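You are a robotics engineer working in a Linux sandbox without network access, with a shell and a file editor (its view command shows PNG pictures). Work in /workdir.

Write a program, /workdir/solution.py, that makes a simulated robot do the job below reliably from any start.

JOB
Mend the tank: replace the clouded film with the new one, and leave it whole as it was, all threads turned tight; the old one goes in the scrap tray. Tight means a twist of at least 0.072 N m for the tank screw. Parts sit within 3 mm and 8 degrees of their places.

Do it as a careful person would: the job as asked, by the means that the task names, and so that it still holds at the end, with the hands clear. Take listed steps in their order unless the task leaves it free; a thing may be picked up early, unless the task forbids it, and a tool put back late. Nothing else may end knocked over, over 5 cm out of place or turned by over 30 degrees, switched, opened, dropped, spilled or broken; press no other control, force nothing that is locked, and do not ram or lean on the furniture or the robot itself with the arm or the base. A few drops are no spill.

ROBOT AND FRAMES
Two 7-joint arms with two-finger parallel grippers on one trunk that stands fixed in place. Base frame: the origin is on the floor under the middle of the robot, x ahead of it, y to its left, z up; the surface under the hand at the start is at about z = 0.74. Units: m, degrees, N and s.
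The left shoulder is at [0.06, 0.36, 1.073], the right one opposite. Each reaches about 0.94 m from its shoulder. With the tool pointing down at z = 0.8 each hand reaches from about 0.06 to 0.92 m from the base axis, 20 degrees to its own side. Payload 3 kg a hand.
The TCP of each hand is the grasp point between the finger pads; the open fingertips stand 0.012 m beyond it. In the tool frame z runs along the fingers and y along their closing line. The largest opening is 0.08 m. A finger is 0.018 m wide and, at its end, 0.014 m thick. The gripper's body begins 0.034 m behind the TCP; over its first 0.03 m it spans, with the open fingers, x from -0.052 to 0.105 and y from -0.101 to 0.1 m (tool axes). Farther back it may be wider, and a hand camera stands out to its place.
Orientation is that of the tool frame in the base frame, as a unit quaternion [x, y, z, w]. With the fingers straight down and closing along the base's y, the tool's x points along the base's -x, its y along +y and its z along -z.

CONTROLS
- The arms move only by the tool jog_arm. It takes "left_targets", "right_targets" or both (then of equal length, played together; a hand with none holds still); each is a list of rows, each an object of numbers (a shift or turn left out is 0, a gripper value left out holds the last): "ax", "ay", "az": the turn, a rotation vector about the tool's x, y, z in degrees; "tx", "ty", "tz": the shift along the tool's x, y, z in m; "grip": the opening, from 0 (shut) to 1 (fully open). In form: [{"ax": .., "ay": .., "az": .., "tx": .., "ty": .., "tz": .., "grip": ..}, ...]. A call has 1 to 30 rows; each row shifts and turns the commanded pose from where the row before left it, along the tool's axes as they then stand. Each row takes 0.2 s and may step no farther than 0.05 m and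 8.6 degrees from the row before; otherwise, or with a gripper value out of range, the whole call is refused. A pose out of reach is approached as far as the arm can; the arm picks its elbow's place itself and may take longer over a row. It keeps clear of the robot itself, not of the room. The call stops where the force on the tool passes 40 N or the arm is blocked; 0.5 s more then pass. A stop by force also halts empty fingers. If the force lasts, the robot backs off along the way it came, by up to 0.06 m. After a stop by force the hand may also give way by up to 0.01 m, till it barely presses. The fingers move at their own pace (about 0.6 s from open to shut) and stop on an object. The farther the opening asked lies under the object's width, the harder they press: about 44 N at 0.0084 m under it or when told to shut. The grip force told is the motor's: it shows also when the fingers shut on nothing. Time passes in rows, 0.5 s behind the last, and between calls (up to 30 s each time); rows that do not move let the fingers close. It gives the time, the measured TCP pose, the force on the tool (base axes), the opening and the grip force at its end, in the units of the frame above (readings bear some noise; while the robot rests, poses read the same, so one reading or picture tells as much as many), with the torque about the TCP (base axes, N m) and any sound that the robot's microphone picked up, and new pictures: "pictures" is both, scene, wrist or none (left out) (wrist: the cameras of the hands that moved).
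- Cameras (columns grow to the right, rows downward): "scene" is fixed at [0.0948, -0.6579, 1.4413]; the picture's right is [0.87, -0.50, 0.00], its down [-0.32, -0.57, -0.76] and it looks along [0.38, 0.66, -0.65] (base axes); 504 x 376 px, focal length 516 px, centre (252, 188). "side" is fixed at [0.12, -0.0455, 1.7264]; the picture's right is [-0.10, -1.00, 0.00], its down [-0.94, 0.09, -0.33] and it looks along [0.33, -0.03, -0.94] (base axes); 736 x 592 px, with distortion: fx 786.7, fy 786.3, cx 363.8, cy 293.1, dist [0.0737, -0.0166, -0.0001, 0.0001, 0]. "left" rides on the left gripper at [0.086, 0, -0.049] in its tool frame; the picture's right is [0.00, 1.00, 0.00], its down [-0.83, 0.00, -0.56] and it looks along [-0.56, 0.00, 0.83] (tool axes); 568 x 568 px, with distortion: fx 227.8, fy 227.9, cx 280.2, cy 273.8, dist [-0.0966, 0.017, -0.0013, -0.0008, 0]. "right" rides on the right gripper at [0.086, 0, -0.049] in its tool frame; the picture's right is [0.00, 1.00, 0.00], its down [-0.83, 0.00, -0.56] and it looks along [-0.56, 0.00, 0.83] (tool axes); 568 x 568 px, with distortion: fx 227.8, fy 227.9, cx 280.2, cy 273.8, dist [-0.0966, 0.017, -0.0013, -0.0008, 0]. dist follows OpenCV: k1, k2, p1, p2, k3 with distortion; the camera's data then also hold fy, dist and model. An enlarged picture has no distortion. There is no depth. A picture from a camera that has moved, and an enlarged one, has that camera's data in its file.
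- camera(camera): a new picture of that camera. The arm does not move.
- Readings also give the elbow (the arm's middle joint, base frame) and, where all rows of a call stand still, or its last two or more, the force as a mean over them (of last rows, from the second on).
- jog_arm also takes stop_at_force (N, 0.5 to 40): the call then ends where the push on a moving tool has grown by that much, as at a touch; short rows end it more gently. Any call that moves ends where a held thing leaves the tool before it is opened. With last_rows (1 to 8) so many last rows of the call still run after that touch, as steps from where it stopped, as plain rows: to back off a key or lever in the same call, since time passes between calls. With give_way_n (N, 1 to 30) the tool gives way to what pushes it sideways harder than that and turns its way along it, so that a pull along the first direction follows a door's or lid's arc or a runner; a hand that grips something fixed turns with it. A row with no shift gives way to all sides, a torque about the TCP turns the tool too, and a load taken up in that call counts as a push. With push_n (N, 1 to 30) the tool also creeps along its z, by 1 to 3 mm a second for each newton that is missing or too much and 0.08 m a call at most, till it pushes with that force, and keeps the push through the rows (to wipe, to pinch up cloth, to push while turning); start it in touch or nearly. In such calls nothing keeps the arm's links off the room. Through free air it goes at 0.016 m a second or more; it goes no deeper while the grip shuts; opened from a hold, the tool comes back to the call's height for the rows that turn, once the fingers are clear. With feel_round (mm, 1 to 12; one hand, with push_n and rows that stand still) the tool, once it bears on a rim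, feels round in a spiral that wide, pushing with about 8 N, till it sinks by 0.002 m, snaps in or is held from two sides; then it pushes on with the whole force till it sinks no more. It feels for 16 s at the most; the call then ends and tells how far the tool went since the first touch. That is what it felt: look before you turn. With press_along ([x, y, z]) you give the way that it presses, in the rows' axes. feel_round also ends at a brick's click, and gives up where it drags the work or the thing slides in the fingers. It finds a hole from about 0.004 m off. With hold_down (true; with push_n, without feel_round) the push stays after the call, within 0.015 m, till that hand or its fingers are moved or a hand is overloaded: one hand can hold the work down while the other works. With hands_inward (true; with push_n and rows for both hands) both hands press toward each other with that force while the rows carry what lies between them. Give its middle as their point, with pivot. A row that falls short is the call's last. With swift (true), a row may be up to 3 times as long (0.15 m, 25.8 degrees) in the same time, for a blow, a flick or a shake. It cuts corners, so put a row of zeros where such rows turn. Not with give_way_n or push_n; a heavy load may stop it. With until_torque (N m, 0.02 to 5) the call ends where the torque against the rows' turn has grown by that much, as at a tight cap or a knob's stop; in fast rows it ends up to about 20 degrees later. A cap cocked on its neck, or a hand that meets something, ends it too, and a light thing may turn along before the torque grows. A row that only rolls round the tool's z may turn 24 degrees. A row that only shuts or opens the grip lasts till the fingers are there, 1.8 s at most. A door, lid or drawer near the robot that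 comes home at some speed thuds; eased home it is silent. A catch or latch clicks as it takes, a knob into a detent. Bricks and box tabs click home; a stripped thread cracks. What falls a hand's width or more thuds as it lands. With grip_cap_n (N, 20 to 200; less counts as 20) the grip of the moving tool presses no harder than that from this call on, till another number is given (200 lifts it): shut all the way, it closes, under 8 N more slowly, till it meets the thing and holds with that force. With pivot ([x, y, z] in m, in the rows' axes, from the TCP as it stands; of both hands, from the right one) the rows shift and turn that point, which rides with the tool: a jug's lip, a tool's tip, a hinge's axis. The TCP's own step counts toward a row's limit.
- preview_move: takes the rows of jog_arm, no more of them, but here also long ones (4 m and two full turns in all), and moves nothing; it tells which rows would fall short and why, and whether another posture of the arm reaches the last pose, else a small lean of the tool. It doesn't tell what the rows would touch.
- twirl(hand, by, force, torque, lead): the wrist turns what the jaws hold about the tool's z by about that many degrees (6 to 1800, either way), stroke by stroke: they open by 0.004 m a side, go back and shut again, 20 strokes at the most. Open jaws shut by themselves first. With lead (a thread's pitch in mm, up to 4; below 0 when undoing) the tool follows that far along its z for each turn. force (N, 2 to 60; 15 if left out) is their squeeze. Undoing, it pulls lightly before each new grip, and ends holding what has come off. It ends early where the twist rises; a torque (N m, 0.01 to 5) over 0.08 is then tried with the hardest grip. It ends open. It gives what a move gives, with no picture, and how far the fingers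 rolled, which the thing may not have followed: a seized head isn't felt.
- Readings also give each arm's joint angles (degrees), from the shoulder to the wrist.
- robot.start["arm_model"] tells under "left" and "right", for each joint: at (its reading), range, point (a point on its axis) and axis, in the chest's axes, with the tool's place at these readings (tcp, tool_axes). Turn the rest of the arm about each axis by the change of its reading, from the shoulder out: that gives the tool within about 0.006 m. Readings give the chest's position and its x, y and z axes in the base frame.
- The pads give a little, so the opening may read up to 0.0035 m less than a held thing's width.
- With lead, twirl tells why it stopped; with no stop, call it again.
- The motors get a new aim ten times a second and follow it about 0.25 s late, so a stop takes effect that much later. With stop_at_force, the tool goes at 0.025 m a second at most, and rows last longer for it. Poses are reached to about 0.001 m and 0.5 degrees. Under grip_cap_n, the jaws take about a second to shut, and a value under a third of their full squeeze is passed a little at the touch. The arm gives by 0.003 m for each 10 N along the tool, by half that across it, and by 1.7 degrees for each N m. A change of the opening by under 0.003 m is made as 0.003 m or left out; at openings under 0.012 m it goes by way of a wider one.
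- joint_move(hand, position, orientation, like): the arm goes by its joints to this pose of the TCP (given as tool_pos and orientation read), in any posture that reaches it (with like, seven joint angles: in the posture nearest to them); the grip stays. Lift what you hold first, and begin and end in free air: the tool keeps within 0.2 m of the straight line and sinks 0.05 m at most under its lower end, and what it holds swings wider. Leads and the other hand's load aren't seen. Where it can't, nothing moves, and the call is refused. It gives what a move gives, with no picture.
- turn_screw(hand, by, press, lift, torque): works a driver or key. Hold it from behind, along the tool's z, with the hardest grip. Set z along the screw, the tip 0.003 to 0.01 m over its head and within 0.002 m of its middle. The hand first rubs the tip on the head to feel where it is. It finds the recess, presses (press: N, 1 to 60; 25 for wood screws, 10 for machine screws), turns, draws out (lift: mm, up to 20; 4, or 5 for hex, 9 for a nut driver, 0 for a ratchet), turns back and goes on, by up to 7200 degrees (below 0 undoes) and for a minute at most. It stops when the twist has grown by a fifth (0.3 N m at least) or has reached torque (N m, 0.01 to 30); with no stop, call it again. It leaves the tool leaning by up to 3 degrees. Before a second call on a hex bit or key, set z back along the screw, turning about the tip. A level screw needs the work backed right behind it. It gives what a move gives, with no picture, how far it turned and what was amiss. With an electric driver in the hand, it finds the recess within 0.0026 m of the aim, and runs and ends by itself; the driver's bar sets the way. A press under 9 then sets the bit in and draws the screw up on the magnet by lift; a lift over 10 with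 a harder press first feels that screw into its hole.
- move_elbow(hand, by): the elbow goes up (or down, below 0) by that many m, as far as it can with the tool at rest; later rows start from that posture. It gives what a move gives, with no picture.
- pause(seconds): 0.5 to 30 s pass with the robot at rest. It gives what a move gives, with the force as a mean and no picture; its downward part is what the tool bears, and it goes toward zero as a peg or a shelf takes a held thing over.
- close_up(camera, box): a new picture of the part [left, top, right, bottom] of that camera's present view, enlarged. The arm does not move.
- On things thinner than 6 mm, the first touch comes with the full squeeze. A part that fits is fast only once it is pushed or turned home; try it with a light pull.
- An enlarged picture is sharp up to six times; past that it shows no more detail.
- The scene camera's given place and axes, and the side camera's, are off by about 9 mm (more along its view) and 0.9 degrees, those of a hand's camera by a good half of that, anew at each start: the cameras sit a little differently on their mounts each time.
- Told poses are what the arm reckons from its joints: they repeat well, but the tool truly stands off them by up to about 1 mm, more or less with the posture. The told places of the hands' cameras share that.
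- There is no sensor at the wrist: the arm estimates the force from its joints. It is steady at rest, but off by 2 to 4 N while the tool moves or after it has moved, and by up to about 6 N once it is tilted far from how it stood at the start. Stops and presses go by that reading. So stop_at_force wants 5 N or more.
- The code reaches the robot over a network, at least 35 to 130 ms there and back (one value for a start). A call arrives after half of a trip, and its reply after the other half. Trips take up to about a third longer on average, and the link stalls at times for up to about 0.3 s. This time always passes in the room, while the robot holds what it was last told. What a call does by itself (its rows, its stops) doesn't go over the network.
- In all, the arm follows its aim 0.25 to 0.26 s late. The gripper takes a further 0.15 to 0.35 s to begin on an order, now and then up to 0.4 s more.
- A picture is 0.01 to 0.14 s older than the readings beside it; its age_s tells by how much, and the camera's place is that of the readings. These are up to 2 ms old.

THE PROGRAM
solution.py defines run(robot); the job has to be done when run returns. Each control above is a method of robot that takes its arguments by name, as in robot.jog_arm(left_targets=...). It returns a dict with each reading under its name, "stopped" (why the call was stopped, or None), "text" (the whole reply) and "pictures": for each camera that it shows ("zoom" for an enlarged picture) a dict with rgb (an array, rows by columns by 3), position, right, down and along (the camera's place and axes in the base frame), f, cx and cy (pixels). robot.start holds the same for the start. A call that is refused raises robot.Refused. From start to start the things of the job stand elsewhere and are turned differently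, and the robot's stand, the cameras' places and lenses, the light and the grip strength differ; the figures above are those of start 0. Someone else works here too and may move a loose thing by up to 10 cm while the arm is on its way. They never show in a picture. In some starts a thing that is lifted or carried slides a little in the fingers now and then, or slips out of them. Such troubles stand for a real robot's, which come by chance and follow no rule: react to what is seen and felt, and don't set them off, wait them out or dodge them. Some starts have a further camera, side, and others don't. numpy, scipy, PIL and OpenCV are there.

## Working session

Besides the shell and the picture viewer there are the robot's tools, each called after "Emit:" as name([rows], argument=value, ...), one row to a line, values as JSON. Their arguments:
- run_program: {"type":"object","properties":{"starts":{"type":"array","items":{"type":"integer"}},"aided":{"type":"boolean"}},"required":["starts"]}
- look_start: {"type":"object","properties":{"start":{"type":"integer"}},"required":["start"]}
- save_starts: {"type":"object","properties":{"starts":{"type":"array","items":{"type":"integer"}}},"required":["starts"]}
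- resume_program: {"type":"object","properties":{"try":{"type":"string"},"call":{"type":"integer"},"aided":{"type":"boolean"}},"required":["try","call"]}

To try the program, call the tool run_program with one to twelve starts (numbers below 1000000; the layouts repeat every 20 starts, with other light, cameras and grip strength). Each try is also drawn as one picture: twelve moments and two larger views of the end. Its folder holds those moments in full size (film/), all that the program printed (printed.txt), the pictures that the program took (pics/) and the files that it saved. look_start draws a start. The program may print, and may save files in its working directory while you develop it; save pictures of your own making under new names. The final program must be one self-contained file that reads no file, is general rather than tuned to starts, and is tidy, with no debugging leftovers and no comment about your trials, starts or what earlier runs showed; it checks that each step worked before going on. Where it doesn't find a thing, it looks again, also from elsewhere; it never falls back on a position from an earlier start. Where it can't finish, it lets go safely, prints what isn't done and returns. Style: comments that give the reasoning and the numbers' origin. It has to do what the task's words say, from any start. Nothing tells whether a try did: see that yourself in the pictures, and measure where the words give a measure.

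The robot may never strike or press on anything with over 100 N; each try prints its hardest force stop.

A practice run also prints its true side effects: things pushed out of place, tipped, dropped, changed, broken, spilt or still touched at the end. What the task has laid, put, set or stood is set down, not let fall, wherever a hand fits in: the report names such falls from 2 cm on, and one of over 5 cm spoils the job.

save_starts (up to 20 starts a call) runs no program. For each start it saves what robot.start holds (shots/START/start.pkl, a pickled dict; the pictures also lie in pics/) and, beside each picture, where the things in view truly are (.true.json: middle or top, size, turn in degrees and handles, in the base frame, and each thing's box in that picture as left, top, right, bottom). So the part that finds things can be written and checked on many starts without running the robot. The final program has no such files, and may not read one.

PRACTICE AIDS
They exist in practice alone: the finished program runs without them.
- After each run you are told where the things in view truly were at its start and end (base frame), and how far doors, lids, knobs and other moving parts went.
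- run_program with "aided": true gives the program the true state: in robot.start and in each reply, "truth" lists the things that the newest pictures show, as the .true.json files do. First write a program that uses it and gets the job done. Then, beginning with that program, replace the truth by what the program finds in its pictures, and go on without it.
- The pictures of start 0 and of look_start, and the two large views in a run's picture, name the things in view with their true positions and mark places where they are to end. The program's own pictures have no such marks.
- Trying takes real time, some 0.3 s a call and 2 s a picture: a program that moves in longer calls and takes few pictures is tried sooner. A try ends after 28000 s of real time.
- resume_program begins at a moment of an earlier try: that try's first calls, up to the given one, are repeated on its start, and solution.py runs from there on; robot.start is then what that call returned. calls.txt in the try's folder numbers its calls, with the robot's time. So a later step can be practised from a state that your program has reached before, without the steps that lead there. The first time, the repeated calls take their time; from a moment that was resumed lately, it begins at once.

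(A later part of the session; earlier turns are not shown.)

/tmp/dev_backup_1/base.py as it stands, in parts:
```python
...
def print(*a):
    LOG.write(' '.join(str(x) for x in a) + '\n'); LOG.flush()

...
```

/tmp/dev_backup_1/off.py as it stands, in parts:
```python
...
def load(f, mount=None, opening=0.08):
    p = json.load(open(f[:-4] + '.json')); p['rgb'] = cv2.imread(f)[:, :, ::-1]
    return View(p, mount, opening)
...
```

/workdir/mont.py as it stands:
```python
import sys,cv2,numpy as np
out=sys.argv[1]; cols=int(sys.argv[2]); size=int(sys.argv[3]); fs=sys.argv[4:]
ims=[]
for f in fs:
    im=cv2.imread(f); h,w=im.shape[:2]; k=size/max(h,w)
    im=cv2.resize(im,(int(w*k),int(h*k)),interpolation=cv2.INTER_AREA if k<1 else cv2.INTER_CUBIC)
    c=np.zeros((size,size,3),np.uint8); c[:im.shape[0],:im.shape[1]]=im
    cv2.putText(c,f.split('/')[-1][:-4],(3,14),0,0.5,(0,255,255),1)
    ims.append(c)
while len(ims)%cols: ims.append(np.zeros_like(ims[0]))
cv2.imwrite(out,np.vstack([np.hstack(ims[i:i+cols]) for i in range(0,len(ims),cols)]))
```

View /workdir/v/a.png

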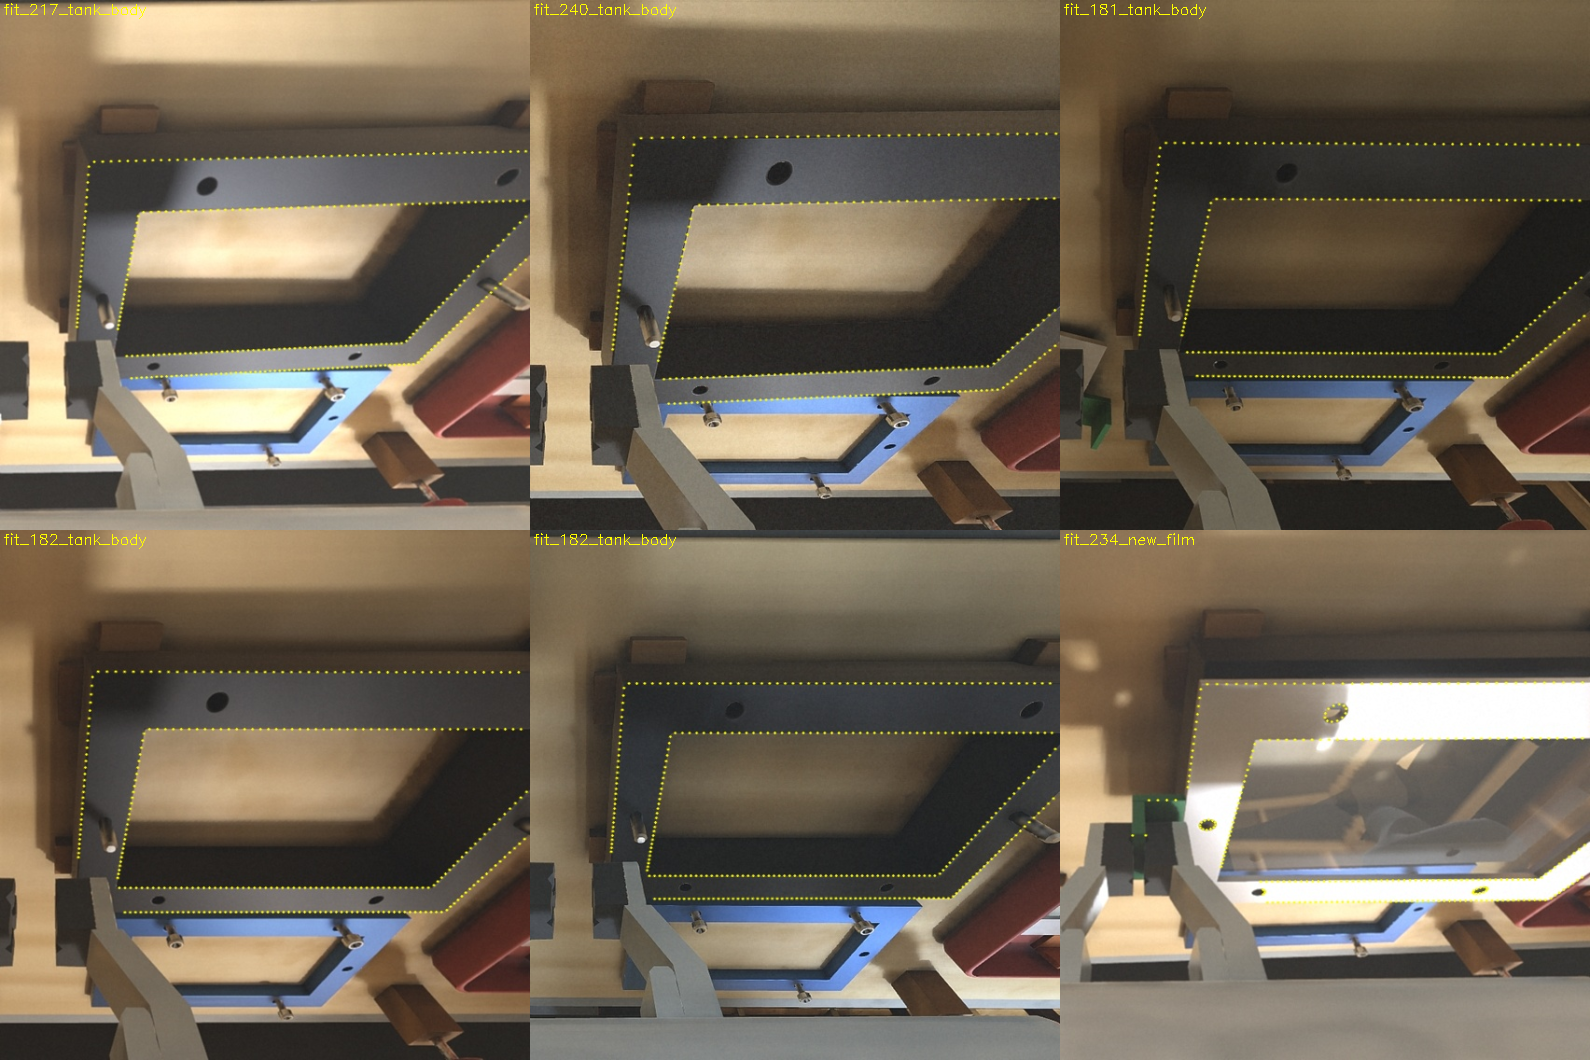

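```bash
cd /workdir; for s in 27 30 23; do echo == $s; grep -h resint runs/016_start$s/log.txt | sed -E 's/ +/ /g; s/truth.*\(resint/resint/' | cut -c1-80; done; ./L 016_start27 147 200 260 | sed -E 's/\(tanksc[^)]*\),?//g; s/\(film[^)]*\),?//g; s/\(bluecl[^)]*\),?//g; s/\{stopped.{0,200}/STOP/' | grep -v scrap_tray
```

```text
== 27
[5 8] resint,[0.53,0.125,0.769],-90.0,0)]
[83 216] resint,[0.531,0.126,0.769],-90.0,0)]
[102 290] resint,[0.531,0.125,0.769],-90.0,0)]
[122 366] resint,[0.53,0.125,0.769],-90.0,0)]
[128 372] resint,[0.531,0.125,0.769],-90.0,0)]
[159 413] resint,[0.531,0.127,0.773],-90.0,2)]
[230 502] resint,[0.53,0.123,0.769],-90.0,0)]
== 30
[4 6] resint,[0.53,0.125,0.769],-90.0,0)]
[84 232] resint,[0.53,0.126,0.769],-90.0,0)]
[104 308] resint,[0.531,0.126,0.769],-90.0,0)]
[124 385] resint,[0.53,0.126,0.769],-90.0,0)]
[157 427] resint,[0.531,0.126,0.769],-90.0,0)]
[162 432] resint,[0.531,0.124,0.769],-90.0,0)]
[182 457] resint,[0.531,0.122,0.769],-90.0,0)]
[189 468] resint,[0.531,0.126,0.773],-90.0,2)]
[253 551] resint,[0.53,0.122,0.769],-90.0,0)]
== 23
[8 14] resint,[0.53,-0.075,0.769],-90.0,0)]
[64 146] resint,[0.529,-0.075,0.769],-90.0,0)]
[82 217] resint,[0.529,-0.074,0.769],-90.0,0)]
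[100 287] resint,[0.53,-0.074,0.769],-90.0,0)]
[119 360] resint,[0.53,-0.075,0.769],-90.0,0)]
[125 366] resint,[0.529,-0.075,0.769],-90.0,0)]
[156 408] resint,[0.529,-0.072,0.773],-90.0,2)]
[251 530] resint,[0.529,-0.076,0.769],-90.0,0)]
[302 597] resint,[0.53,-0.075,0.769],-90.0,0)]
[338 710] resint,[0.529,-0.075,0.769],-90.0,0)]
[367 815] resint,[0.528,-0.074,0.769],-90.0,0)]
[147 397] r 1 at [501.4 -74.7 969.2] yaw 0 err [0.69 0.16 -0.53 0.08 0. 0.16] F [1.1 0.2 -0.7] M [-0.02 0.1 -0.14] open 39.9/0 J7 32.7 
[148 401] r 14 at [530.4 25.4 818.1] yaw -90 err [-0.27 0.48 -0.22 0.24 -0.24 -0.2] F [0.7 2.7 0.5] M [-0.3 0.23 -0.16] open 39.9/0 J7 115.7 
[150 402] fit clouded_film share 0.99 pose [531.5 126.04 778.5] head 90.56 tilt 0.08 moved [1.13 -0.61 0.68 0.04 0.06 0.68]
[151 403] r 1 at [532.3 26.4 807.4] yaw -89 err [-0.18 0.35 -0.6 -0.16 -0. 0.17] F [1.5 3.3 1.2] M [-0.3 0.15 0.06] open 39.9/0 J7 113.9 
[152 404] r 4 {stop_at_force: 8} at [532.6 26.1 792.9] yaw -89 err [0.12 0.05 -1.1 -0.16 -0. 0.17] F [1.3 2.2 0.] M [-0.26 0.23 -0.07] open 39.9/0 J7 111.4 
[153 405] r 1 at [531.9 26.1 792.9] yaw -89 err [-0.58 0.05 -1.1 -0.24 0.08 0.17] F [-0.5 1.7 0.] M [-0.12 0.18 -0.03] open 25.5/26 J7 111.4 
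[154 407] r 5 at [532.6 27. 810.7] yaw -89 err [0.12 0.95 -0.94 -0.32 -0. 0.25] F [1.1 4.1 -1.9] M [-0.31 0.18 -0.07] open 25.5/26 J7 112.2 
[156 408] truth [(clouded,[0.531,0.125,0.791],-89.0,5)]
[156 408] fit clouded_film share 0.96 pose [532.38 126.01 786.58] head 91.23 tilt 5.37 moved [-0.86 -1.18 -8.06 0.09 5.04 0.41]
[156 408] HELD clouded film [-0.72 -0.75 -8.44 0.08 5.2 0.5]
[157 412] r 17 at [599.9 -105.4 810.5] yaw -0 err [0.11 -0.58 -0.34 0.16 -0.05 -0.07] F [0.8 2.6 0.7] M [-0.21 0.16 -0.05] open 25.5/26 J7 17.2 
[159 413] truth [(clouded,[0.515,-0.0
[159 413] fit clouded_film share 0.35 pose [498.26 -104.05 802.56] head 178.98 tilt 2.54 moved [0.61 -0.14 6.97 -2.34 -0.52 -1.29]
[161 415] fit clouded_film share 0.51 pose [524.84 -106.19 800.66] head -173.19 tilt 15.96 moved [-25.96 2.37 5.26 -9.75 -12.59 5.49]
[161 415] PRINT the clouded film is not seen in the hand; looking again
[162 418] r 17 {stop_at_force: 7} at [600.9 -105.6 773.4] yaw -0 err [1.08 -0.61 12.4 0.22 -0.03 -0.06] F [1.5 3.1 0.3] M [-0.25 0.19 0.04] open 25.2/26 J7 16.5 STOP
[163 420] r 1 at [599.9 -105. 773.4] yaw -0 err [-1. 0.6 0. 0. 0. 0.] F [0. 3.4 1.1] M [-0.31 0.09 0.05] open 40.3/0 J7 16.5 
[164 421] r 1 at [600.4 -104.6 813.4] yaw -0 err [-0.5 1. 0. 0. 0. 0.] F [-0.3 1.7 1.3] M [-0.24 0. -0.03] open 40.3/0 J7 17.5 
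[166 422] truth [(clouded,[0.502,-0.095,0.77],-6.0,8)]
[166 422] fit clouded_film share 0.00 pose [530.88 124.92 777.82] head 89.88 tilt 0.00 moved [0. 0. 0. 0. 0. 0.]
[167 426] r 12 at [530.9 125.4 969.4] yaw 0 err [0.02 0.48 -0.6 -0.34 0. 0.11] F [2.5 2. 0.2] M [-0.26 0.2 -0.1] open 40.3/0 J7 44.9 
[171 428] fit clouded_film share 0.93 pose [504.24 -93.43 765.63] head 174.30 tilt 8.03 moved [0.11 0.97 0.63 -8. -0.69 0.01]
[172 431] r 8 at [500.9 -102.8 969.8] yaw 0 err [-0.85 0.94 -0.2 -0.34 0.11 0.11] F [1.3 3.2 -1.] M [-0.31 0.35 0.03] open 40.3/0 J7 30.2 
[176 435] GRIPS [(-6, np.float64(0.22)), (174, np.float64(0.42))]
[177 436] r 3 at [502.2 -103.1 969.8] yaw 0 err [-0.07 0.32 -0.2 -0.34 0.11 0.11] F [1.5 3.9 -1.4] M [-0.37 0.21 -0.06] open 40.3/0 J7 30.1 
[182 441] r 1 at [502.2 -103.1 969.8] yaw 0 err [-0.05 0.22 -0.14 -0.24 0.08 0.08] F [1.5 3.9 -1.2] M [-0.36 0.2 -0.05] open 40.3/0 J7 30.1 
[183 443] r 7 at [603.7 -104.4 804.3] yaw -6 err [-0.01 1.13 -0.49 0.24 0.06 -0.11] F [1. 2.7 0.3] M [-0.22 0.23 0.01] open 40.3/0 J7 12.3 
[185 444] fit clouded_film share 0.95 pose [502.58 -93.68 765.76] head 174.25 tilt 8.28 moved [1.63 0.39 0.17 -0.26 0.03 -0.04]
[186 445] r 1 at [601.9 -107.5 794.2] yaw -6 err [-0.08 0.44 0.4 -0.02 0.11 -0.06] F [1.7 1.7 -0.3] M [-0.15 0.13 -0.07] open 40.3/0 J7 11.5 
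[187 447] r 4 {stop_at_force: 8} at [602.3 -105.4 780.] yaw -6 err [0.28 0.52 0.05 -0.13 0.11 -0.06] F [0.4 2.6 -0.5] M [-0.22 0.08 -0.06] open 40.3/0 J7 11.2 
[188 448] r 1 at [602.2 -105.3 779.9] yaw -6 err [0.18 0.62 -0.05 -0.13 0.11 -0.06] F [0.5 2.6 -0.3] M [-0.18 0.06 -0.07] open 25.5/26 J7 11.2 
[189 450] r 10 at [602.6 -105.6 819.5] yaw -6 err [0.58 0.32 0.29 -0.14 -0.12 -0.08] F [2.8 2.6 0.8] M [-0.14 0.15 0.] open 25.5/26 J7 13.1 
[191 451] truth [(clouded,[0.502,-0.095,0.809],-6.0,8)]
[191 451] fit clouded_film share 0.96 pose [503.05 -93.43 804.26] head 174.76 tilt 8.39 moved [0.13 0.31 -0.78 -0.26 0.34 0.64]
[191 451] HELD clouded film [0.12 0.39 -0.67 -0.26 0.34 0.64]
[192 453] r 2 at [600.7 -102.4 811.9] yaw -0 err [1.23 0.64 0.32 -0.08 -0.22 0.06] F [2.5 3.1 0.] M [-0.37 0.18 -0.08] open 25.5/26 J7 18.1 
[194 454] truth [(clouded,[0.5,-0.104,0.801],0.0,0)]
[194 454] fit clouded_film share 0.91 pose [500.54 -103.34 796.06] head -179.32 tilt 0.27 moved [0.01 0.45 0.12 -0.17 0.04 0.04]
[194 454] HELD clouded film [0.01 0.29 0.02 -0.05 0.04 0.04]
[195 455] r 2 at [600.2 -102.2 791.4] yaw -0 err [0.7 0.6 0.1 0.09 -0.26 0.1] F [1.2 1.9 1.] M [-0.21 0.06 -0.13] open 25.5/26 J7 17.6 
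[195 455] AIM clouded film [-0.78 -0.44 19.65 -0.09 0.26 0.1]
[196 458] r 11 {stop_at_force: 8} at [600.2 -102.3 772.3] yaw -0 err [0.7 0.5 1.5 -0.03 0.2 0.1] F [3.6 2. -1.1] M [-0.28 0.33 -0.01] open 25.5/26 J7 17.2 
[198 459] truth [(clouded,[0.499,-0.103,0.761],0.0,0)]
[198 459] fit clouded_film share 0.91 pose [499.66 -102.88 756.6] head -179.30 tilt 0.29 moved [0.25 -0.19 -0.56 -0.2 0.42 0.02]
[198 459] LANDED clouded film True [-0.4 -0.5 0.79 -0.18 0.22 0.13]
[199 460] r 1 at [599.6 -102.3 770.3] yaw -0 err [0.1 0.5 -0.5 -0.03 0.31 0.1] F [3.3 1.6 0.1] M [-0.15 0.39 -0.1] open 39.5/0 J7 17.2 
[200 461] r 1 at [599.3 -102.6 795.3] yaw -0 err [-0.2 0.2 -0.5 -0.03 0.31 0.1] F [1.8 3.1 -1.7] M [-0.35 0.25 -0.01] open 39.5/0 J7 17.8 
```

```bash
cd /workdir; for s in $(seq 20 31); do echo -n "$s: "; grep -oE "open (7|8)\.[0-9]/[0-9]+" runs/016_start$s/log.txt | sort | uniq -c | sort -rn | head -2 | tr '\n' ' '; grep -hE "RISE" runs/016_start$s/log.txt | awk '{printf "%s ", $5}'; echo; done; grep -ihE "crack|sound|click|thud" runs/016_start*/log.txt | sed -E 's/.*J7//' | cut -c1-200 | sort | uniq -c | head
```

```text
20:      14 open 7.7/45      10 open 7.6/45 3.10 3.20 3.20 3.20 
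21:      40 open 8.0/25      10 open 7.7/25 3.10 3.10 3.00 2.90 3.40 0.70 3.20 0.50 3.10 0.70 0.60 0.60 0.10 
22:      24 open 7.8/24      15 open 8.0/24 3.20 3.20 2.90 2.90 3.20 0.70 3.50 1.00 3.40 0.80 3.30 0.70 0.80 0.20 
23:      36 open 7.8/27       7 open 8.0/27 3.00 3.20 3.30 3.10 3.10 0.70 3.40 0.90 3.30 0.70 3.30 0.60 0.80 0.20 
24:      47 open 7.7/42       9 open 7.2/42 3.20 3.30 3.00 3.20 3.10 0.40 3.30 0.70 3.10 0.50 3.20 0.50 0.50 0.00 
25:      19 open 7.9/36      12 open 7.6/36 3.00 3.10 3.10 2.80 
26:      48 open 7.8/36       8 open 7.4/36 3.10 3.10 3.00 3.30 3.10 0.50 7.90 0.50 3.00 0.60 3.20 0.40 0.60 0.10 
27:      22 open 8.0/26      10 open 7.7/26 3.20 3.10 3.00 3.00 
28:      50 open 7.8/34       7 open 7.5/34 3.00 2.90 3.10 3.00 3.10 0.70 3.20 0.50 3.50 0.70 2.90 0.60 0.40 0.00 
29:      39 open 7.8/26      11 open 8.1/26 3.00 3.00 3.20 2.80 3.20 0.70 3.00 0.70 3.40 0.70 3.00 0.80 0.40 0.10 
30:      30 open 8.1/20       4 open 7.7/20 2.90 2.60 2.90 3.00 
31:      38 open 7.8/36      11 open 7.7/36 2.80 3.10 3.10 3.00 3.10 0.60 3.00 0.60 3.20 0.50 3.10 0.40 0.40 0.10 
```

```bash
cd /workdir; grep -c -E "twirl|turn_screw" runs/0{02,03,04,05,06,07,09,10}*/calls.txt; for r in 004 005 006 007; do echo == $r; cut -c1-330 runs/${r}_start0/printed.txt | grep -iE "twirl|twist|rolled|stroke" | head -8; done; python - <<'E'
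import pickle
s=pickle.load(open('/workdir/shots/0/start.pkl','rb'))
for side in ('left','right'):
    m=s['arm_model'][side]; print(side,[ (j['range']) for j in (m['joints'] if 'joints' in m else m)])
E
```

```text
runs/002_start0/calls.txt:0
runs/003_start0/calls.txt:2
runs/004_start0/calls.txt:2
runs/005_start0/calls.txt:0
runs/006_start0/calls.txt:0
runs/007_start0/calls.txt:3
runs/009_start0/calls.txt:0
runs/010_start0/calls.txt:0
== 004
twirl t 77.3 pos [0.4823, -0.1253, 0.8003] rv [  -0.2   -0.2 -179.5] F [1.1, -0.5, 1.5] M [0.0, 0.16, 0.06] open 0.0147 0.1 J [-18.9, 29.2, 42.3, 136.8, -44.3, 28.1, -120.2] stop None
{'stopped': None, 'time_s': 77.3, 'fingers rolled': -360.0, 'strokes': 3}
twirl t 134.7 pos [0.4822, -0.1252, 0.8052] rv [ -0.8  -0.3 -98.8] F [0.7, 1.3, 0.8] M [-0.04, 0.06, 0.03] open 0.0003 0.0 J [-30.1, 35.4, 53.4, 135.4, -54.7, 35.3, -194.5] stop the grip shut on nothing
{'stopped': 'the grip shut on nothing', 'time_s': 134.7, 'fingers rolled': -800.0, 'strokes': 5}
== 005
== 006
== 007Traceback (most recent call last):
  File "<stdin>", line 4, in <module>
TypeError: string indices must be integers, not 'str'
```

```bash
cd /workdir; ./L 016_start26 232 262 240 | sed -E 's/\(film[^)]*\),?//g; s/\(bluecl[^)]*\),?//g; s/\(clouded[^)]*\),?//g; s/\{stopped.{0,200}/STOP/' | head -50; grep truth runs/016_start21/log.txt | tail -5 | cut -c1-300; grep truth runs/016_start26/log.txt | tail -5 | cut -c1-300
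```

```text
[232 512] l 24 at [482.4 -25. 799.9] yaw -175 err [-0.22 0.15 0.5 -0.1 -0.23 0.16] F [-0.2 1.2 2.8] M [-0.12 0.01 -0.11] open 7.8/36 J7 -99.2 
[233 518] l 24 at [482.6 -25.3 799.1] yaw -175 err [-0.02 -0.15 -0.3 0.11 0. -0.3] F [-0.9 -0.6 0.3] M [-0.01 0. -0.03] open 7.8/36 J7 -99.6 
[234 525] l 24 at [482.9 -25.1 798.8] yaw -175 err [0.28 0.05 -0.6 0.23 -0.1 -0.07] F [-1.8 2.5 0.] M [-0.06 0.08 0.02] open 7.8/36 J7 -99.0 
[235 531] l 24 at [483. -25.3 798.9] yaw -175 err [0.38 -0.15 -0.5 0. 0. 0.27] F [0. 1.1 1.6] M [-0.09 0.02 -0.09] open 7.8/36 J7 -98.8 
[236 533] l 6 at [482.6 -25.2 812.8] yaw -80 err [-0.02 -0.05 -0.6 -0.18 0.15 0.3] F [-1.4 0.4 -1.2] M [-0.02 -0.17 -0.02] open 14.8/0 J7 -14.2 
[237 536] l 7 at [482.9 -25.6 802.7] yaw -80 err [0.28 -0.45 1.78 -0.25 0.06 -0.02] F [-1.5 0.7 5.8] M [-0.04 -0.04 -0.05] open 0.0/28 J7 -13.8 
[238 537] l 2 at [482.5 -25.3 808.5] yaw -80 err [-0.12 -0.15 -0.92 -0.25 0.06 -0.02] F [-0.7 -1.4 -0.8] M [0.1 -0.05 -0.04] open 15.2/0 J7 -14.1 
[238 537] RISE 0 0.50 (expected 1.00)
[239 539] l 6 at [575.1 -125.7 822.6] yaw -80 err [-0.22 0.66 -0.8 -0.25 0.06 -0.02] F [-0.6 -0.9 -0.4] M [0. -0.14 -0.04] open 15.2/0 J7 -19.4 
[241 540] truth [(tanksc,[0.483,-0.025,0.781],167.0,0),(tanksc,[0.483,-0.125,0.784],167.0,0),(tanksc,[0.579,-0.129,0.789],-107.0,43),]
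[241 540] fit clamp_ring share 0.99 pose [529.51 -75.12 785.81] head 89.12 tilt 0.29 moved [0.64 -0.53 -0.59 -0.28 0.04 -0.14]
[242 543] l 7 at [576.3 -127.6 810.] yaw -80 err [0.57 -1.76 7.02 -0.37 -0.44 -0.02] F [-1.9 -0.4 11.1] M [0. -0.09 -0.13] open 0.0/28 J7 -19.0 
[243 544] l 2 at [576.1 -125.4 811.3] yaw -80 err [0.37 0.44 -0.18 0. 0. -0.02] F [-1. -1.3 -0.7] M [0.11 -0.15 -0.07] open 15.2/0 J7 -19.3 
[243 544] RISE 1 7.90 (expected 3.40)
[244 549] l 20 at [576.4 -125.5 800.1] yaw -179 err [0.67 0.34 0.8 0.12 -0.23 -0.1] F [-0.1 -0.6 2.5] M [0.05 0.01 -0.05] open 7.8/36 J7 -110.9 
[245 556] l 24 at [576.1 -125.8 799.3] yaw -179 err [0.37 0.04 0. -0.11 -0. -0.22] F [-0.5 -0.9 -0.8] M [0.07 0.02 0.] open 0.0/28 J7 -111.0 
[246 558] l 7 at [576.3 -125.8 814.] yaw -80 err [0.57 0.04 0.7 -0.25 0.06 0.14] F [-1.1 0.4 0.6] M [-0.03 -0.07 -0.16] open 15.2/0 J7 -18.6 
[246 558] PRINT the fingers lost the screw; trying again
[247 559] l 3 at [575.9 -125.7 822.6] yaw -80 err [0.17 0.14 -0.21 -0.25 0.06 -0.34] F [-0.3 0.1 0.4] M [0.17 0.08 -0.09] open 15.2/0 J7 -19.1 
[249 560] truth [(tanksc,[0.484,-0.125,0.784],168.0,0),(tanksc,[0.537,-0.14,0.78],-51.0,80),(resint,[0.531,-0.075,0.769],-90.0,0)]
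[249 560] fit clamp_ring share 0.99 pose [531.11 -74.35 785.79] head 89.60 tilt 0.25 moved [0.8 -1.6 -0.02 -0.25 0.01 0.48]
[250 563] l 7 at [578.1 -124.6 802.6] yaw -80 err [0.34 0.07 -0.31 0.01 -0.16 0.14] F [-0.8 0.3 -0.4] M [0.04 -0.01 -0.1] open 0.0/28 J7 -18.5 
[251 564] l 2 at [577.7 -124.3 811.7] yaw -80 err [-0.06 0.37 0.29 0.1 -0.24 0.14] F [-0.5 -0.7 -0.8] M [0.14 -0.07 -0.1] open 15.2/0 J7 -18.7 
[251 564] RISE 1 0.50 (expected 3.40)
[252 566] l 5 at [578.4 -24.8 823.2] yaw -80 err [-0.06 -0.12 0.41 0.01 -0.16 0.14] F [1.3 0.1 0.4] M [0.04 0.19 -0.13] open 15.2/0 J7 -22.9 
[254 567] fit clamp_ring share 0.93 pose [530.56 -74.26 786.13] head 89.72 tilt 0.12 moved [0.09 0.56 0.33 -0.12 0.02 0.12]
[255 570] l 7 at [578. -24. 805.2] yaw -80 err [0.19 0.49 2.09 0.01 -0.16 0.14] F [-0.8 0. 4.7] M [0.13 0.03 -0.1] open 0.0/28 J7 -22.3 
[256 571] l 2 at [578. -24.6 811.5] yaw -80 err [0.19 -0.11 -0.11 0.1 -0.24 0.14] F [0. 0. 0.1] M [0.04 -0.01 0.01] open 15.2/0 J7 -22.6 
[256 571] RISE 2 3.00 (expected 3.40)
[257 576] l 20 at [577. -25. 799.6] yaw -168 err [-0.81 -0.51 0.2 0.13 -0.1 -0.33] F [-3.2 -1.9 -0.6] M [0.02 -0.09 -0.16] open 7.8/36 J7 -102.3 
[258 583] l 23 at [577. -24.8 799.6] yaw -168 err [-0.81 -0.31 0.2 0.02 -0.23 -0.21] F [-2.9 -0.1 1.4] M [0.07 0.13 0.01] open 7.8/36 J7 -101.8 
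[259 589] l 23 at [577.1 -24.8 799.6] yaw -168 err [-0.71 -0.31 0.2 0.13 -0.1 -0.1] F [-2.3 -3.7 0.2] M [0.05 0.05 0.] open 7.8/36 J7 -101.6 
[260 595] l 23 at [577.3 -24.7 799.1] yaw -168 err [-0.51 -0.21 -0.3 0.09 0.24 -0.21] F [-1. -3.8 0.4] M [-0.05 0.17 -0.09] open 7.8/36 J7 -101.5 
[261 601] l 23 at [577.2 -24.7 799.6] yaw -168 err [-0.61 -0.21 0.2 0.22 0.14 -0.1] F [-4.9 -1.3 0.8] M [0. 0.05 -0.03] open 7.8/36 J7 -101.4 
[262 608] l 23 at [577.4 -24.6 799.1] yaw -168 err [-0.41 -0.11 -0.3 0.1 0.13 -0.44] F [-4.8 -2. -0.4] M [0.08 -0.11 0.03] open 7.8/36 J7 -101.9 
[225 498]       truth [(film,[0.631,0.027,0.783],91.0,0),(bluecl,[0.63,0.028,0.792],-90.0,6),(tanksc,[0.583,0.077,0.792],-145.0,6),(tanksc,[0.677,0.077,0.785],-145.0,5),(tanksc,[0.677,-0.023,0.79],-73.0,6)]
[229 502]       truth [(film,[0.631,0.027,0.783],90.0,0),(bluecl,[0.63,0.028,0.782],-90.0,0),(tanksc,[0.583,0.077,0.784],-120.0,0),(tanksc,[0.677,0.078,0.784],128.0,0),(tanksc,[0.678,-0.022,0.784],-71.0,0)]
[251 561]       truth [(film,[0.63,0.028,0.783],90.0,0),(bluecl,[0.63,0.029,0.782],-90.0,0),(tanksc,[0.583,0.079,0.781],133.0,0),(tanksc,[0.599,-0.004,0.78],-27.0,80),(tanksc,[0.677,-0.022,0.784],-71.0,0),(clouded,[0.598,-0.202,0.761],0.0,0),(resint,[0.63,0.028,0.769],-90.0,0)]
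[265 611]       truth [(film,[0.629,0.029,0.783],90.0,0),(bluecl,[0.629,0.03,0.782],-90.0,0),(tanksc,[0.582,0.079,0.781],133.0,0),(tanksc,[0.599,-0.003,0.78],-27.0,80),(tanksc,[0.676,0.079,0.784],128.0,0),(tanksc,[0.676,-0.021,0.781],175.0,0),(resint,[0.629,0.029,0.769],-90.0,0)]
[279 663]       truth [(film,[0.63,0.029,0.783],90.0,0),(tanksc,[0.582,0.08,0.781],133.0,0),(tanksc,[0.599,-0.002,0.78],-27.0,80),(tanksc,[0.676,0.08,0.781],40.0,0),(tanksc,[0.677,-0.02,0.781],175.0,0),(clouded,[0.598,-0.201,0.761],0.0,0),(resint,[0.63,0.03,0.769],-90.0,0)]
[224 485]       truth [(bluecl,[0.53,-0.076,0.782],-90.0,0),(tanksc,[0.579,-0.129,0.789],-108.0,44)]
[241 540]       truth [(bluecl,[0.53,-0.075,0.782],-90.0,0),(tanksc,[0.483,-0.025,0.781],167.0,0),(tanksc,[0.483,-0.125,0.784],167.0,0),(tanksc,[0.579,-0.129,0.789],-107.0,43),(clouded,[0.499,-0.306,0.761],0.0,0)]
[249 560]       truth [(film,[0.53,-0.074,0.783],90.0,0),(bluecl,[0.531,-0.074,0.782],-90.0,0),(tanksc,[0.484,-0.125,0.784],168.0,0),(tanksc,[0.537,-0.14,0.78],-51.0,80),(resint,[0.531,-0.075,0.769],-90.0,0)]
[268 618]       truth [(film,[0.531,-0.074,0.783],90.0,0),(tanksc,[0.484,-0.024,0.781],167.0,0),(tanksc,[0.484,-0.124,0.784],167.0,0),(tanksc,[0.578,-0.024,0.781],-125.0,0),(clouded,[0.5,-0.306,0.761],0.0,0),(resint,[0.531,-0.074,0.769],-90.0,0)]
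[282 672]       truth [(tanksc,[0.484,-0.025,0.781],167.0,0),(tanksc,[0.484,-0.125,0.781],59.0,0),(resint,[0.531,-0.075,0.769],-90.0,0)]
```

```bash
cd /workdir; F='s/\(film[^)]*\),?//g; s/\(clouded[^)]*\),?//g; s/\{stopped.{0,200}/STOP/'; ./L 016_start21 206 233 280 | sed -E "$F"; echo; ./L 016_start26 204 224 280 | sed -E "$F"
```

```text
[206 478] l 1 at [582.5 28.7 818.] yaw -90 err [0.16 0.28 -0.33 -0.01 0.06 -0.04] F [-1.1 -0.2 1.3] M [0.06 -0.17 0.03] open 29.4/0 J7 -46.4 
[207 480] l 7 at [437. 6.6 788.4] yaw -90 err [-0.24 -0.12 0.09 -0.1 0.11 0.01] F [-2. -0.4 2.2] M [0.09 -0.13 0.01] open 29.4/0 J7 -31.1 
[209 481] fit clamp_ring share 0.97 pose [484.21 6.91 757.32] head 90.17 tilt 0.24 moved [0.08 0.05 0.35 -0. -0.01 0.02]
[210 482] l 1 at [437. 6.5 778.1] yaw -90 err [-0.21 -0.27 0.28 -0.16 -0.16 -0.] F [-1.7 -0.2 1.2] M [0.14 -0.19 0.03] open 29.4/0 J7 -30.3 
[211 483] l 4 {stop_at_force: 8} at [437.4 7.1 764.1] yaw -90 err [0.19 0.33 0.28 -0.16 -0. -0.] F [-1.6 -2.3 0.6] M [0.35 -0.23 0.13] open 29.4/0 J7 -29.5 
[212 484] l 1 at [437.3 7.1 764.2] yaw -90 err [0.09 0.33 0.38 -0.16 -0. -0.] F [-1.9 -2.5 0.6] M [0.32 -0.25 0.05] open 17.6/25 J7 -29.5 
[213 487] l 12 at [437.6 7.1 808.6] yaw -90 err [0.39 0.33 0.69 -0.24 0.08 -0.] F [-1.8 -1. -1.5] M [0.22 -0.14 0.09] open 17.6/25 J7 -32.8 
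[215 488] truth [(bluecl,[0.484,0.006,0.797],-90.0,0),(tanksc,[0.438,0.057,0.796],-114.0,0),(tanksc,[0.438,-0.043,0.796],-48.0,0),(tanksc,[0.532,0.057,0.795],-94.0,0),(tanksc,[0.533,-0.043,0.795],-109.0,0)]
[215 488] fit clamp_ring share 0.97 pose [483.98 6.76 801.69] head 90.07 tilt 0.41 moved [-0.45 0.61 -0.35 0.19 0.05 -0.1]
[215 488] HELD clamp ring [-0.45 0.51 -0.05 0.19 0.05 -0.1]
[216 490] l 6 at [583.7 28.9 807.6] yaw -90 err [0.27 -0.11 0.21 0.11 0.03 0.43] F [-1.5 -0.6 -1.7] M [0.13 -0.11 0.06] open 17.6/25 J7 -45.0 
[218 492] truth [(bluecl,[0.63,0.028,0.796],-90.0,0),(tanksc,[0.585,0.079,0.795],-114.0,0),(tanksc,[0.584,-0.021,0.795],-49.0,0),(tanksc,[0.679,0.079,0.795],-94.0,0),(tanksc,[0.678,-0.021,0.795],-110.0,0)]
[218 492] fit clamp_ring share 0.95 pose [630.08 28.47 800.8] head 89.54 tilt 0.39 moved [-0.14 0.13 -0.38 -0.16 -0.26 -0.53]
[218 492] HELD clamp ring [-0.09 -0.09 -0.41 -0.24 -0.18 0.04]
[219 492] l 1 at [583.5 29.2 807.8] yaw -90 err [0.13 0.05 -0.19 0.37 -0.12 -0.1] F [-1.6 -0.9 -1.1] M [0.21 -0.11 0.12] open 17.6/25 J7 -45.4 
[219 492] AIM clamp ring [0.01 -0.14 14.96 -0.12 -0.37 -0.1]
[220 495] l 8 {stop_at_force: 8} at [583.9 28.9 797.1] yaw -90 err [0.53 -0.25 4.67 0.04 0.2 -0.02] F [-1.7 -1. -1.3] M [0.21 -0.16 0.08] open 17.6/25 J7 -45.3 STOP
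[222 496] truth [(bluecl,[0.631,0.028,0.786],-90.0,3),(tanksc,[0.583,0.077,0.784],-145.0,0),(tanksc,[0.6,-0.006,0.78],-26.0,80),(tanksc,[0.677,0.077,0.784],-147.0,0),(tanksc,[0.678,-0.023,0.787],-73.0,3)]
[222 496] fit clamp_ring share 0.94 pose [630.77 28.35 790.87] head 89.40 tilt 2.90 moved [0.26 -0.32 0.93 -0.31 2.94 -0.21]
[222 496] LANDED clamp ring False [0. -0.83 4.93 -0.11 2.9 -0.23]
[223 497] l 3 at [583.2 29.5 807.2] yaw -90 err [-0.17 0.35 -0.79 0.04 0.2 -0.02] F [-1.7 -1.6 -5.1] M [0.21 0.21 0.01] open 17.9/25 J7 -45.7 
[225 498] truth [(bluecl,[0.63,0.028,0.792],-90.0,6),(tanksc,[0.583,0.077,0.792],-145.0,6),(tanksc,[0.677,0.077,0.785],-145.0,5),(tanksc,[0.677,-0.023,0.79],-73.0,6)]
[225 498] fit clamp_ring share 0.93 pose [630.16 28.33 796.79] head 89.40 tilt 5.48 moved [-0.36 -0.43 -3.26 4.4 3.03 -0.35]
[225 498] HELD clamp ring [-0.03 -0.06 -4.32 4.72 2.87 -0.33]
[226 499] l 1 at [582.9 29.4 809.] yaw -90 err [0.37 0.95 0.56 -0.2 0.08 -0.27] F [-0.2 -1.3 -2.2] M [0.27 0.03 -0.08] open 17.6/25 J7 -39.9 
[226 499] AIM clamp ring [0.7 -0.35 15.55 0.08 0.2 -0.27]
[227 501] l 8 {stop_at_force: 8} at [582.8 28.5 793.4] yaw -90 err [0.27 0.05 0.51 -0.05 -0.25 0.05] F [-1.6 -0.4 2.4] M [0.22 -0.06 0.12] open 17.6/25 J7 -38.3 
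[229 502] truth [(bluecl,[0.63,0.028,0.782],-90.0,0),(tanksc,[0.583,0.077,0.784],-120.0,0),(tanksc,[0.677,0.078,0.784],128.0,0),(tanksc,[0.678,-0.022,0.784],-71.0,0)]
[229 502] fit clamp_ring share 0.95 pose [629.95 28.37 786.49] head 89.78 tilt 0.58 moved [-0.08 0.3 0.32 -0.33 -0.04 0.1]
[229 502] LANDED clamp ring True [0.01 -0. 0.54 -0.58 0.02 0.15]
[230 504] l 1 at [582.3 29. 792.3] yaw -90 err [-0.23 0.55 -0.59 0.03 -0.17 0.05] F [-1.3 -1.1 1.2] M [0.21 -0.2 0.09] open 29.8/0 J7 -38.2 
[231 505] l 1 at [582.3 28.7 817.7] yaw -90 err [-0.23 0.25 -0.19 -0.05 -0.26 0.13] F [-0.3 -0.9 -0.4] M [0.15 -0.16 -0.05] open 29.8/0 J7 -39.3 
[233 506] fit clamp_ring share 0.97 pose [629.84 28.35 786.15] head 89.79 tilt 0.07 moved [-0. 0.11 0.21 -0.05 0.05 0.15]
[233 506] SITS [-0. 0.11 0.21 -0.05 0.05 0.15]
[233 506] STEP drive the screws in

[204 463] l 1 at [481.1 -75.7 817.3] yaw -90 err [-0.31 0.17 -0.1 -0.06 0.17 0.] F [-0.4 0.8 0.4] M [-0.04 -0.07 -0.15] open 30.3/0 J7 -23.6 
[205 465] l 7 at [337.7 -96. 788.8] yaw -90 err [-0.32 0.09 0.49 0.11 0.08 0.05] F [0.7 0.6 0.] M [-0.04 0.11 -0.01] open 30.3/0 J7 -5.1 
[207 466] fit clamp_ring share 0.97 pose [385.08 -96.43 756.85] head 89.64 tilt 0.24 moved [-0.04 -0.03 -0.15 -0. 0.02 0.02]
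[208 467] l 1 at [338.1 -96.3 776.5] yaw -90 err [0.02 -0.16 -0.85 0.16 -0.16 0.03] F [0.2 1. 0.4] M [-0.09 0. -0.07] open 30.3/0 J7 -4.1 
[209 469] l 4 {stop_at_force: 8} at [337.8 -96.3 763.4] yaw -90 err [-0.28 -0.16 0.05 0.16 -0.16 0.03] F [-0.6 1. 1.4] M [0. 0.02 -0.05] open 30.3/0 J7 -3.0 
[210 470] l 1 at [337.9 -96.3 763.6] yaw -90 err [-0.18 -0.16 0.25 -0.24 0.08 -0.05] F [-0.4 1.4 3.5] M [0.15 0.11 -0.02] open 17.4/36 J7 -3.4 
[211 473] l 12 at [338.1 -96. 807.4] yaw -90 err [0.02 0.14 -0.4 0.08 -0.08 -0.05] F [-1.5 0.1 -2.5] M [0.02 -0.13 -0.11] open 17.4/36 J7 -7.2 
[213 474] truth [(bluecl,[0.385,-0.096,0.797],-90.0,0),(tanksc,[0.338,-0.046,0.796],-110.0,0),(tanksc,[0.338,-0.146,0.796],167.0,0),(tanksc,[0.432,-0.045,0.796],-71.0,0),(tanksc,[0.432,-0.145,0.796],-109.0,0)]
[213 474] fit clamp_ring share 0.97 pose [384.92 -96.35 801.7] head 89.50 tilt 0.47 moved [-0.03 0.19 0.73 -0.15 -0.32 -0.09]
[213 474] HELD clamp ring [-0.03 0.09 0.23 -0.15 -0.32 -0.09]
[214 476] l 6 at [481.7 -75.3 808.] yaw -90 err [-0.68 0.09 0.61 0.08 -0.24 0.26] F [-0.3 -0.1 -2.2] M [0.04 0.13 -0.01] open 17.4/36 J7 -22.5 
[216 477] truth [(bluecl,[0.529,-0.074,0.797],-90.0,0),(tanksc,[0.482,-0.025,0.796],-109.0,0),(tanksc,[0.482,-0.125,0.796],168.0,0),(tanksc,[0.575,-0.023,0.796],-71.0,0),(tanksc,[0.576,-0.123,0.796],-108.0,0)]
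[216 477] fit clamp_ring share 0.96 pose [528.49 -75.1 801.43] head 89.85 tilt 0.36 moved [0.26 0.13 -0.37 -0.04 -0.15 -0.06]
[216 477] HELD clamp ring [0.04 0.03 -0.17 -0.04 0.02 -0.06]
[217 478] l 1 at [481.6 -75.1 807.8] yaw -90 err [-0.81 0.37 0.2 0.22 -0.28 0.2] F [-0.4 -0.1 -1.8] M [0. 0.09 -0.07] open 17.4/36 J7 -22.4 
[217 478] AIM clamp ring [0.56 0.78 15.64 -0.28 -0.23 0.2]
[218 480] l 8 {stop_at_force: 8} at [482.5 -75.8 792.3] yaw -90 err [0.09 -0.33 0.42 0.06 -0.12 0.2] F [-0.2 1.1 1.3] M [0.14 0. -0.05] open 17.4/36 J7 -21.2 
[220 482] truth [(bluecl,[0.53,-0.075,0.782],-90.0,0),(tanksc,[0.483,-0.025,0.784],-105.0,0),(tanksc,[0.483,-0.125,0.784],168.0,0),(tanksc,[0.577,-0.025,0.784],-78.0,0),(tanksc,[0.58,-0.128,0.789],-108.0,45)]
[220 482] fit clamp_ring share 0.91 pose [529.14 -75.9 786.33] head 89.69 tilt 0.16 moved [-0.09 0.23 0.54 -0.04 0.03 -0.16]
[220 482] LANDED clamp ring True [-0.24 0.13 0.55 -0.15 -0.03 0.04]
[221 483] l 1 at [482.4 -75.7 791.7] yaw -90 err [-0.01 -0.23 -0.18 -0.26 0.04 -0.29] F [0.2 1.4 0.7] M [-0.06 0.01 -0.12] open 30.3/0 J7 -21.8 
[222 484] l 1 at [482.4 -75.8 817.] yaw -90 err [-0.01 -0.33 0.12 -0.18 0.29 -0.21] F [-0.7 0.3 0.2] M [0.02 -0.05 -0.13] open 30.3/0 J7 -23.2 
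[224 485] truth [(bluecl,[0.53,-0.076,0.782],-90.0,0),(tanksc,[0.579,-0.129,0.789],-108.0,44)]
[224 485] fit clamp_ring share 0.97 pose [529.56 -76.28 786.13] head 89.25 tilt 0.19 moved [-0.62 -0.29 0.35 -0.19 0.03 -0.4]
[224 485] SITS [-0.62 -0.29 0.35 -0.19 0.03 -0.4]
[224 485] STEP drive the screws in
```

```bash
cd /workdir; ls runs/016_start21/fit_2[0-3]* runs/016_start26/fit_2[0-4]* | tr '\n' ' '; python mont.py v/a.png 4 400 $(ls runs/016_start21/fit_2[0-3]*ring.jpg | tail -8) $(ls runs/016_start26/fit_2[0-4]*ring.jpg | tail -8)
```

```text
runs/016_start21/fit_202_new_film.jpg runs/016_start21/fit_205_new_film.jpg runs/016_start21/fit_209_clamp_ring.jpg runs/016_start21/fit_215_clamp_ring.jpg runs/016_start21/fit_218_clamp_ring.jpg runs/016_start21/fit_222_clamp_ring.jpg runs/016_start21/fit_225_clamp_ring.jpg runs/016_start21/fit_229_clamp_ring.jpg runs/016_start21/fit_233_clamp_ring.jpg runs/016_start21/fit_236_clamp_ring.jpg runs/016_start26/fit_200_new_film.jpg runs/016_start26/fit_203_new_film.jpg runs/016_start26/fit_207_clamp_ring.jpg runs/016_start26/fit_213_clamp_ring.jpg runs/016_start26/fit_216_clamp_ring.jpg runs/016_start26/fit_220_clamp_ring.jpg runs/016_start26/fit_224_clamp_ring.jpg runs/016_start26/fit_227_clamp_ring.jpg runs/016_start26/fit_241_clamp_ring.jpg runs/016_start26/fit_249_clamp_ring.jpg 
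```

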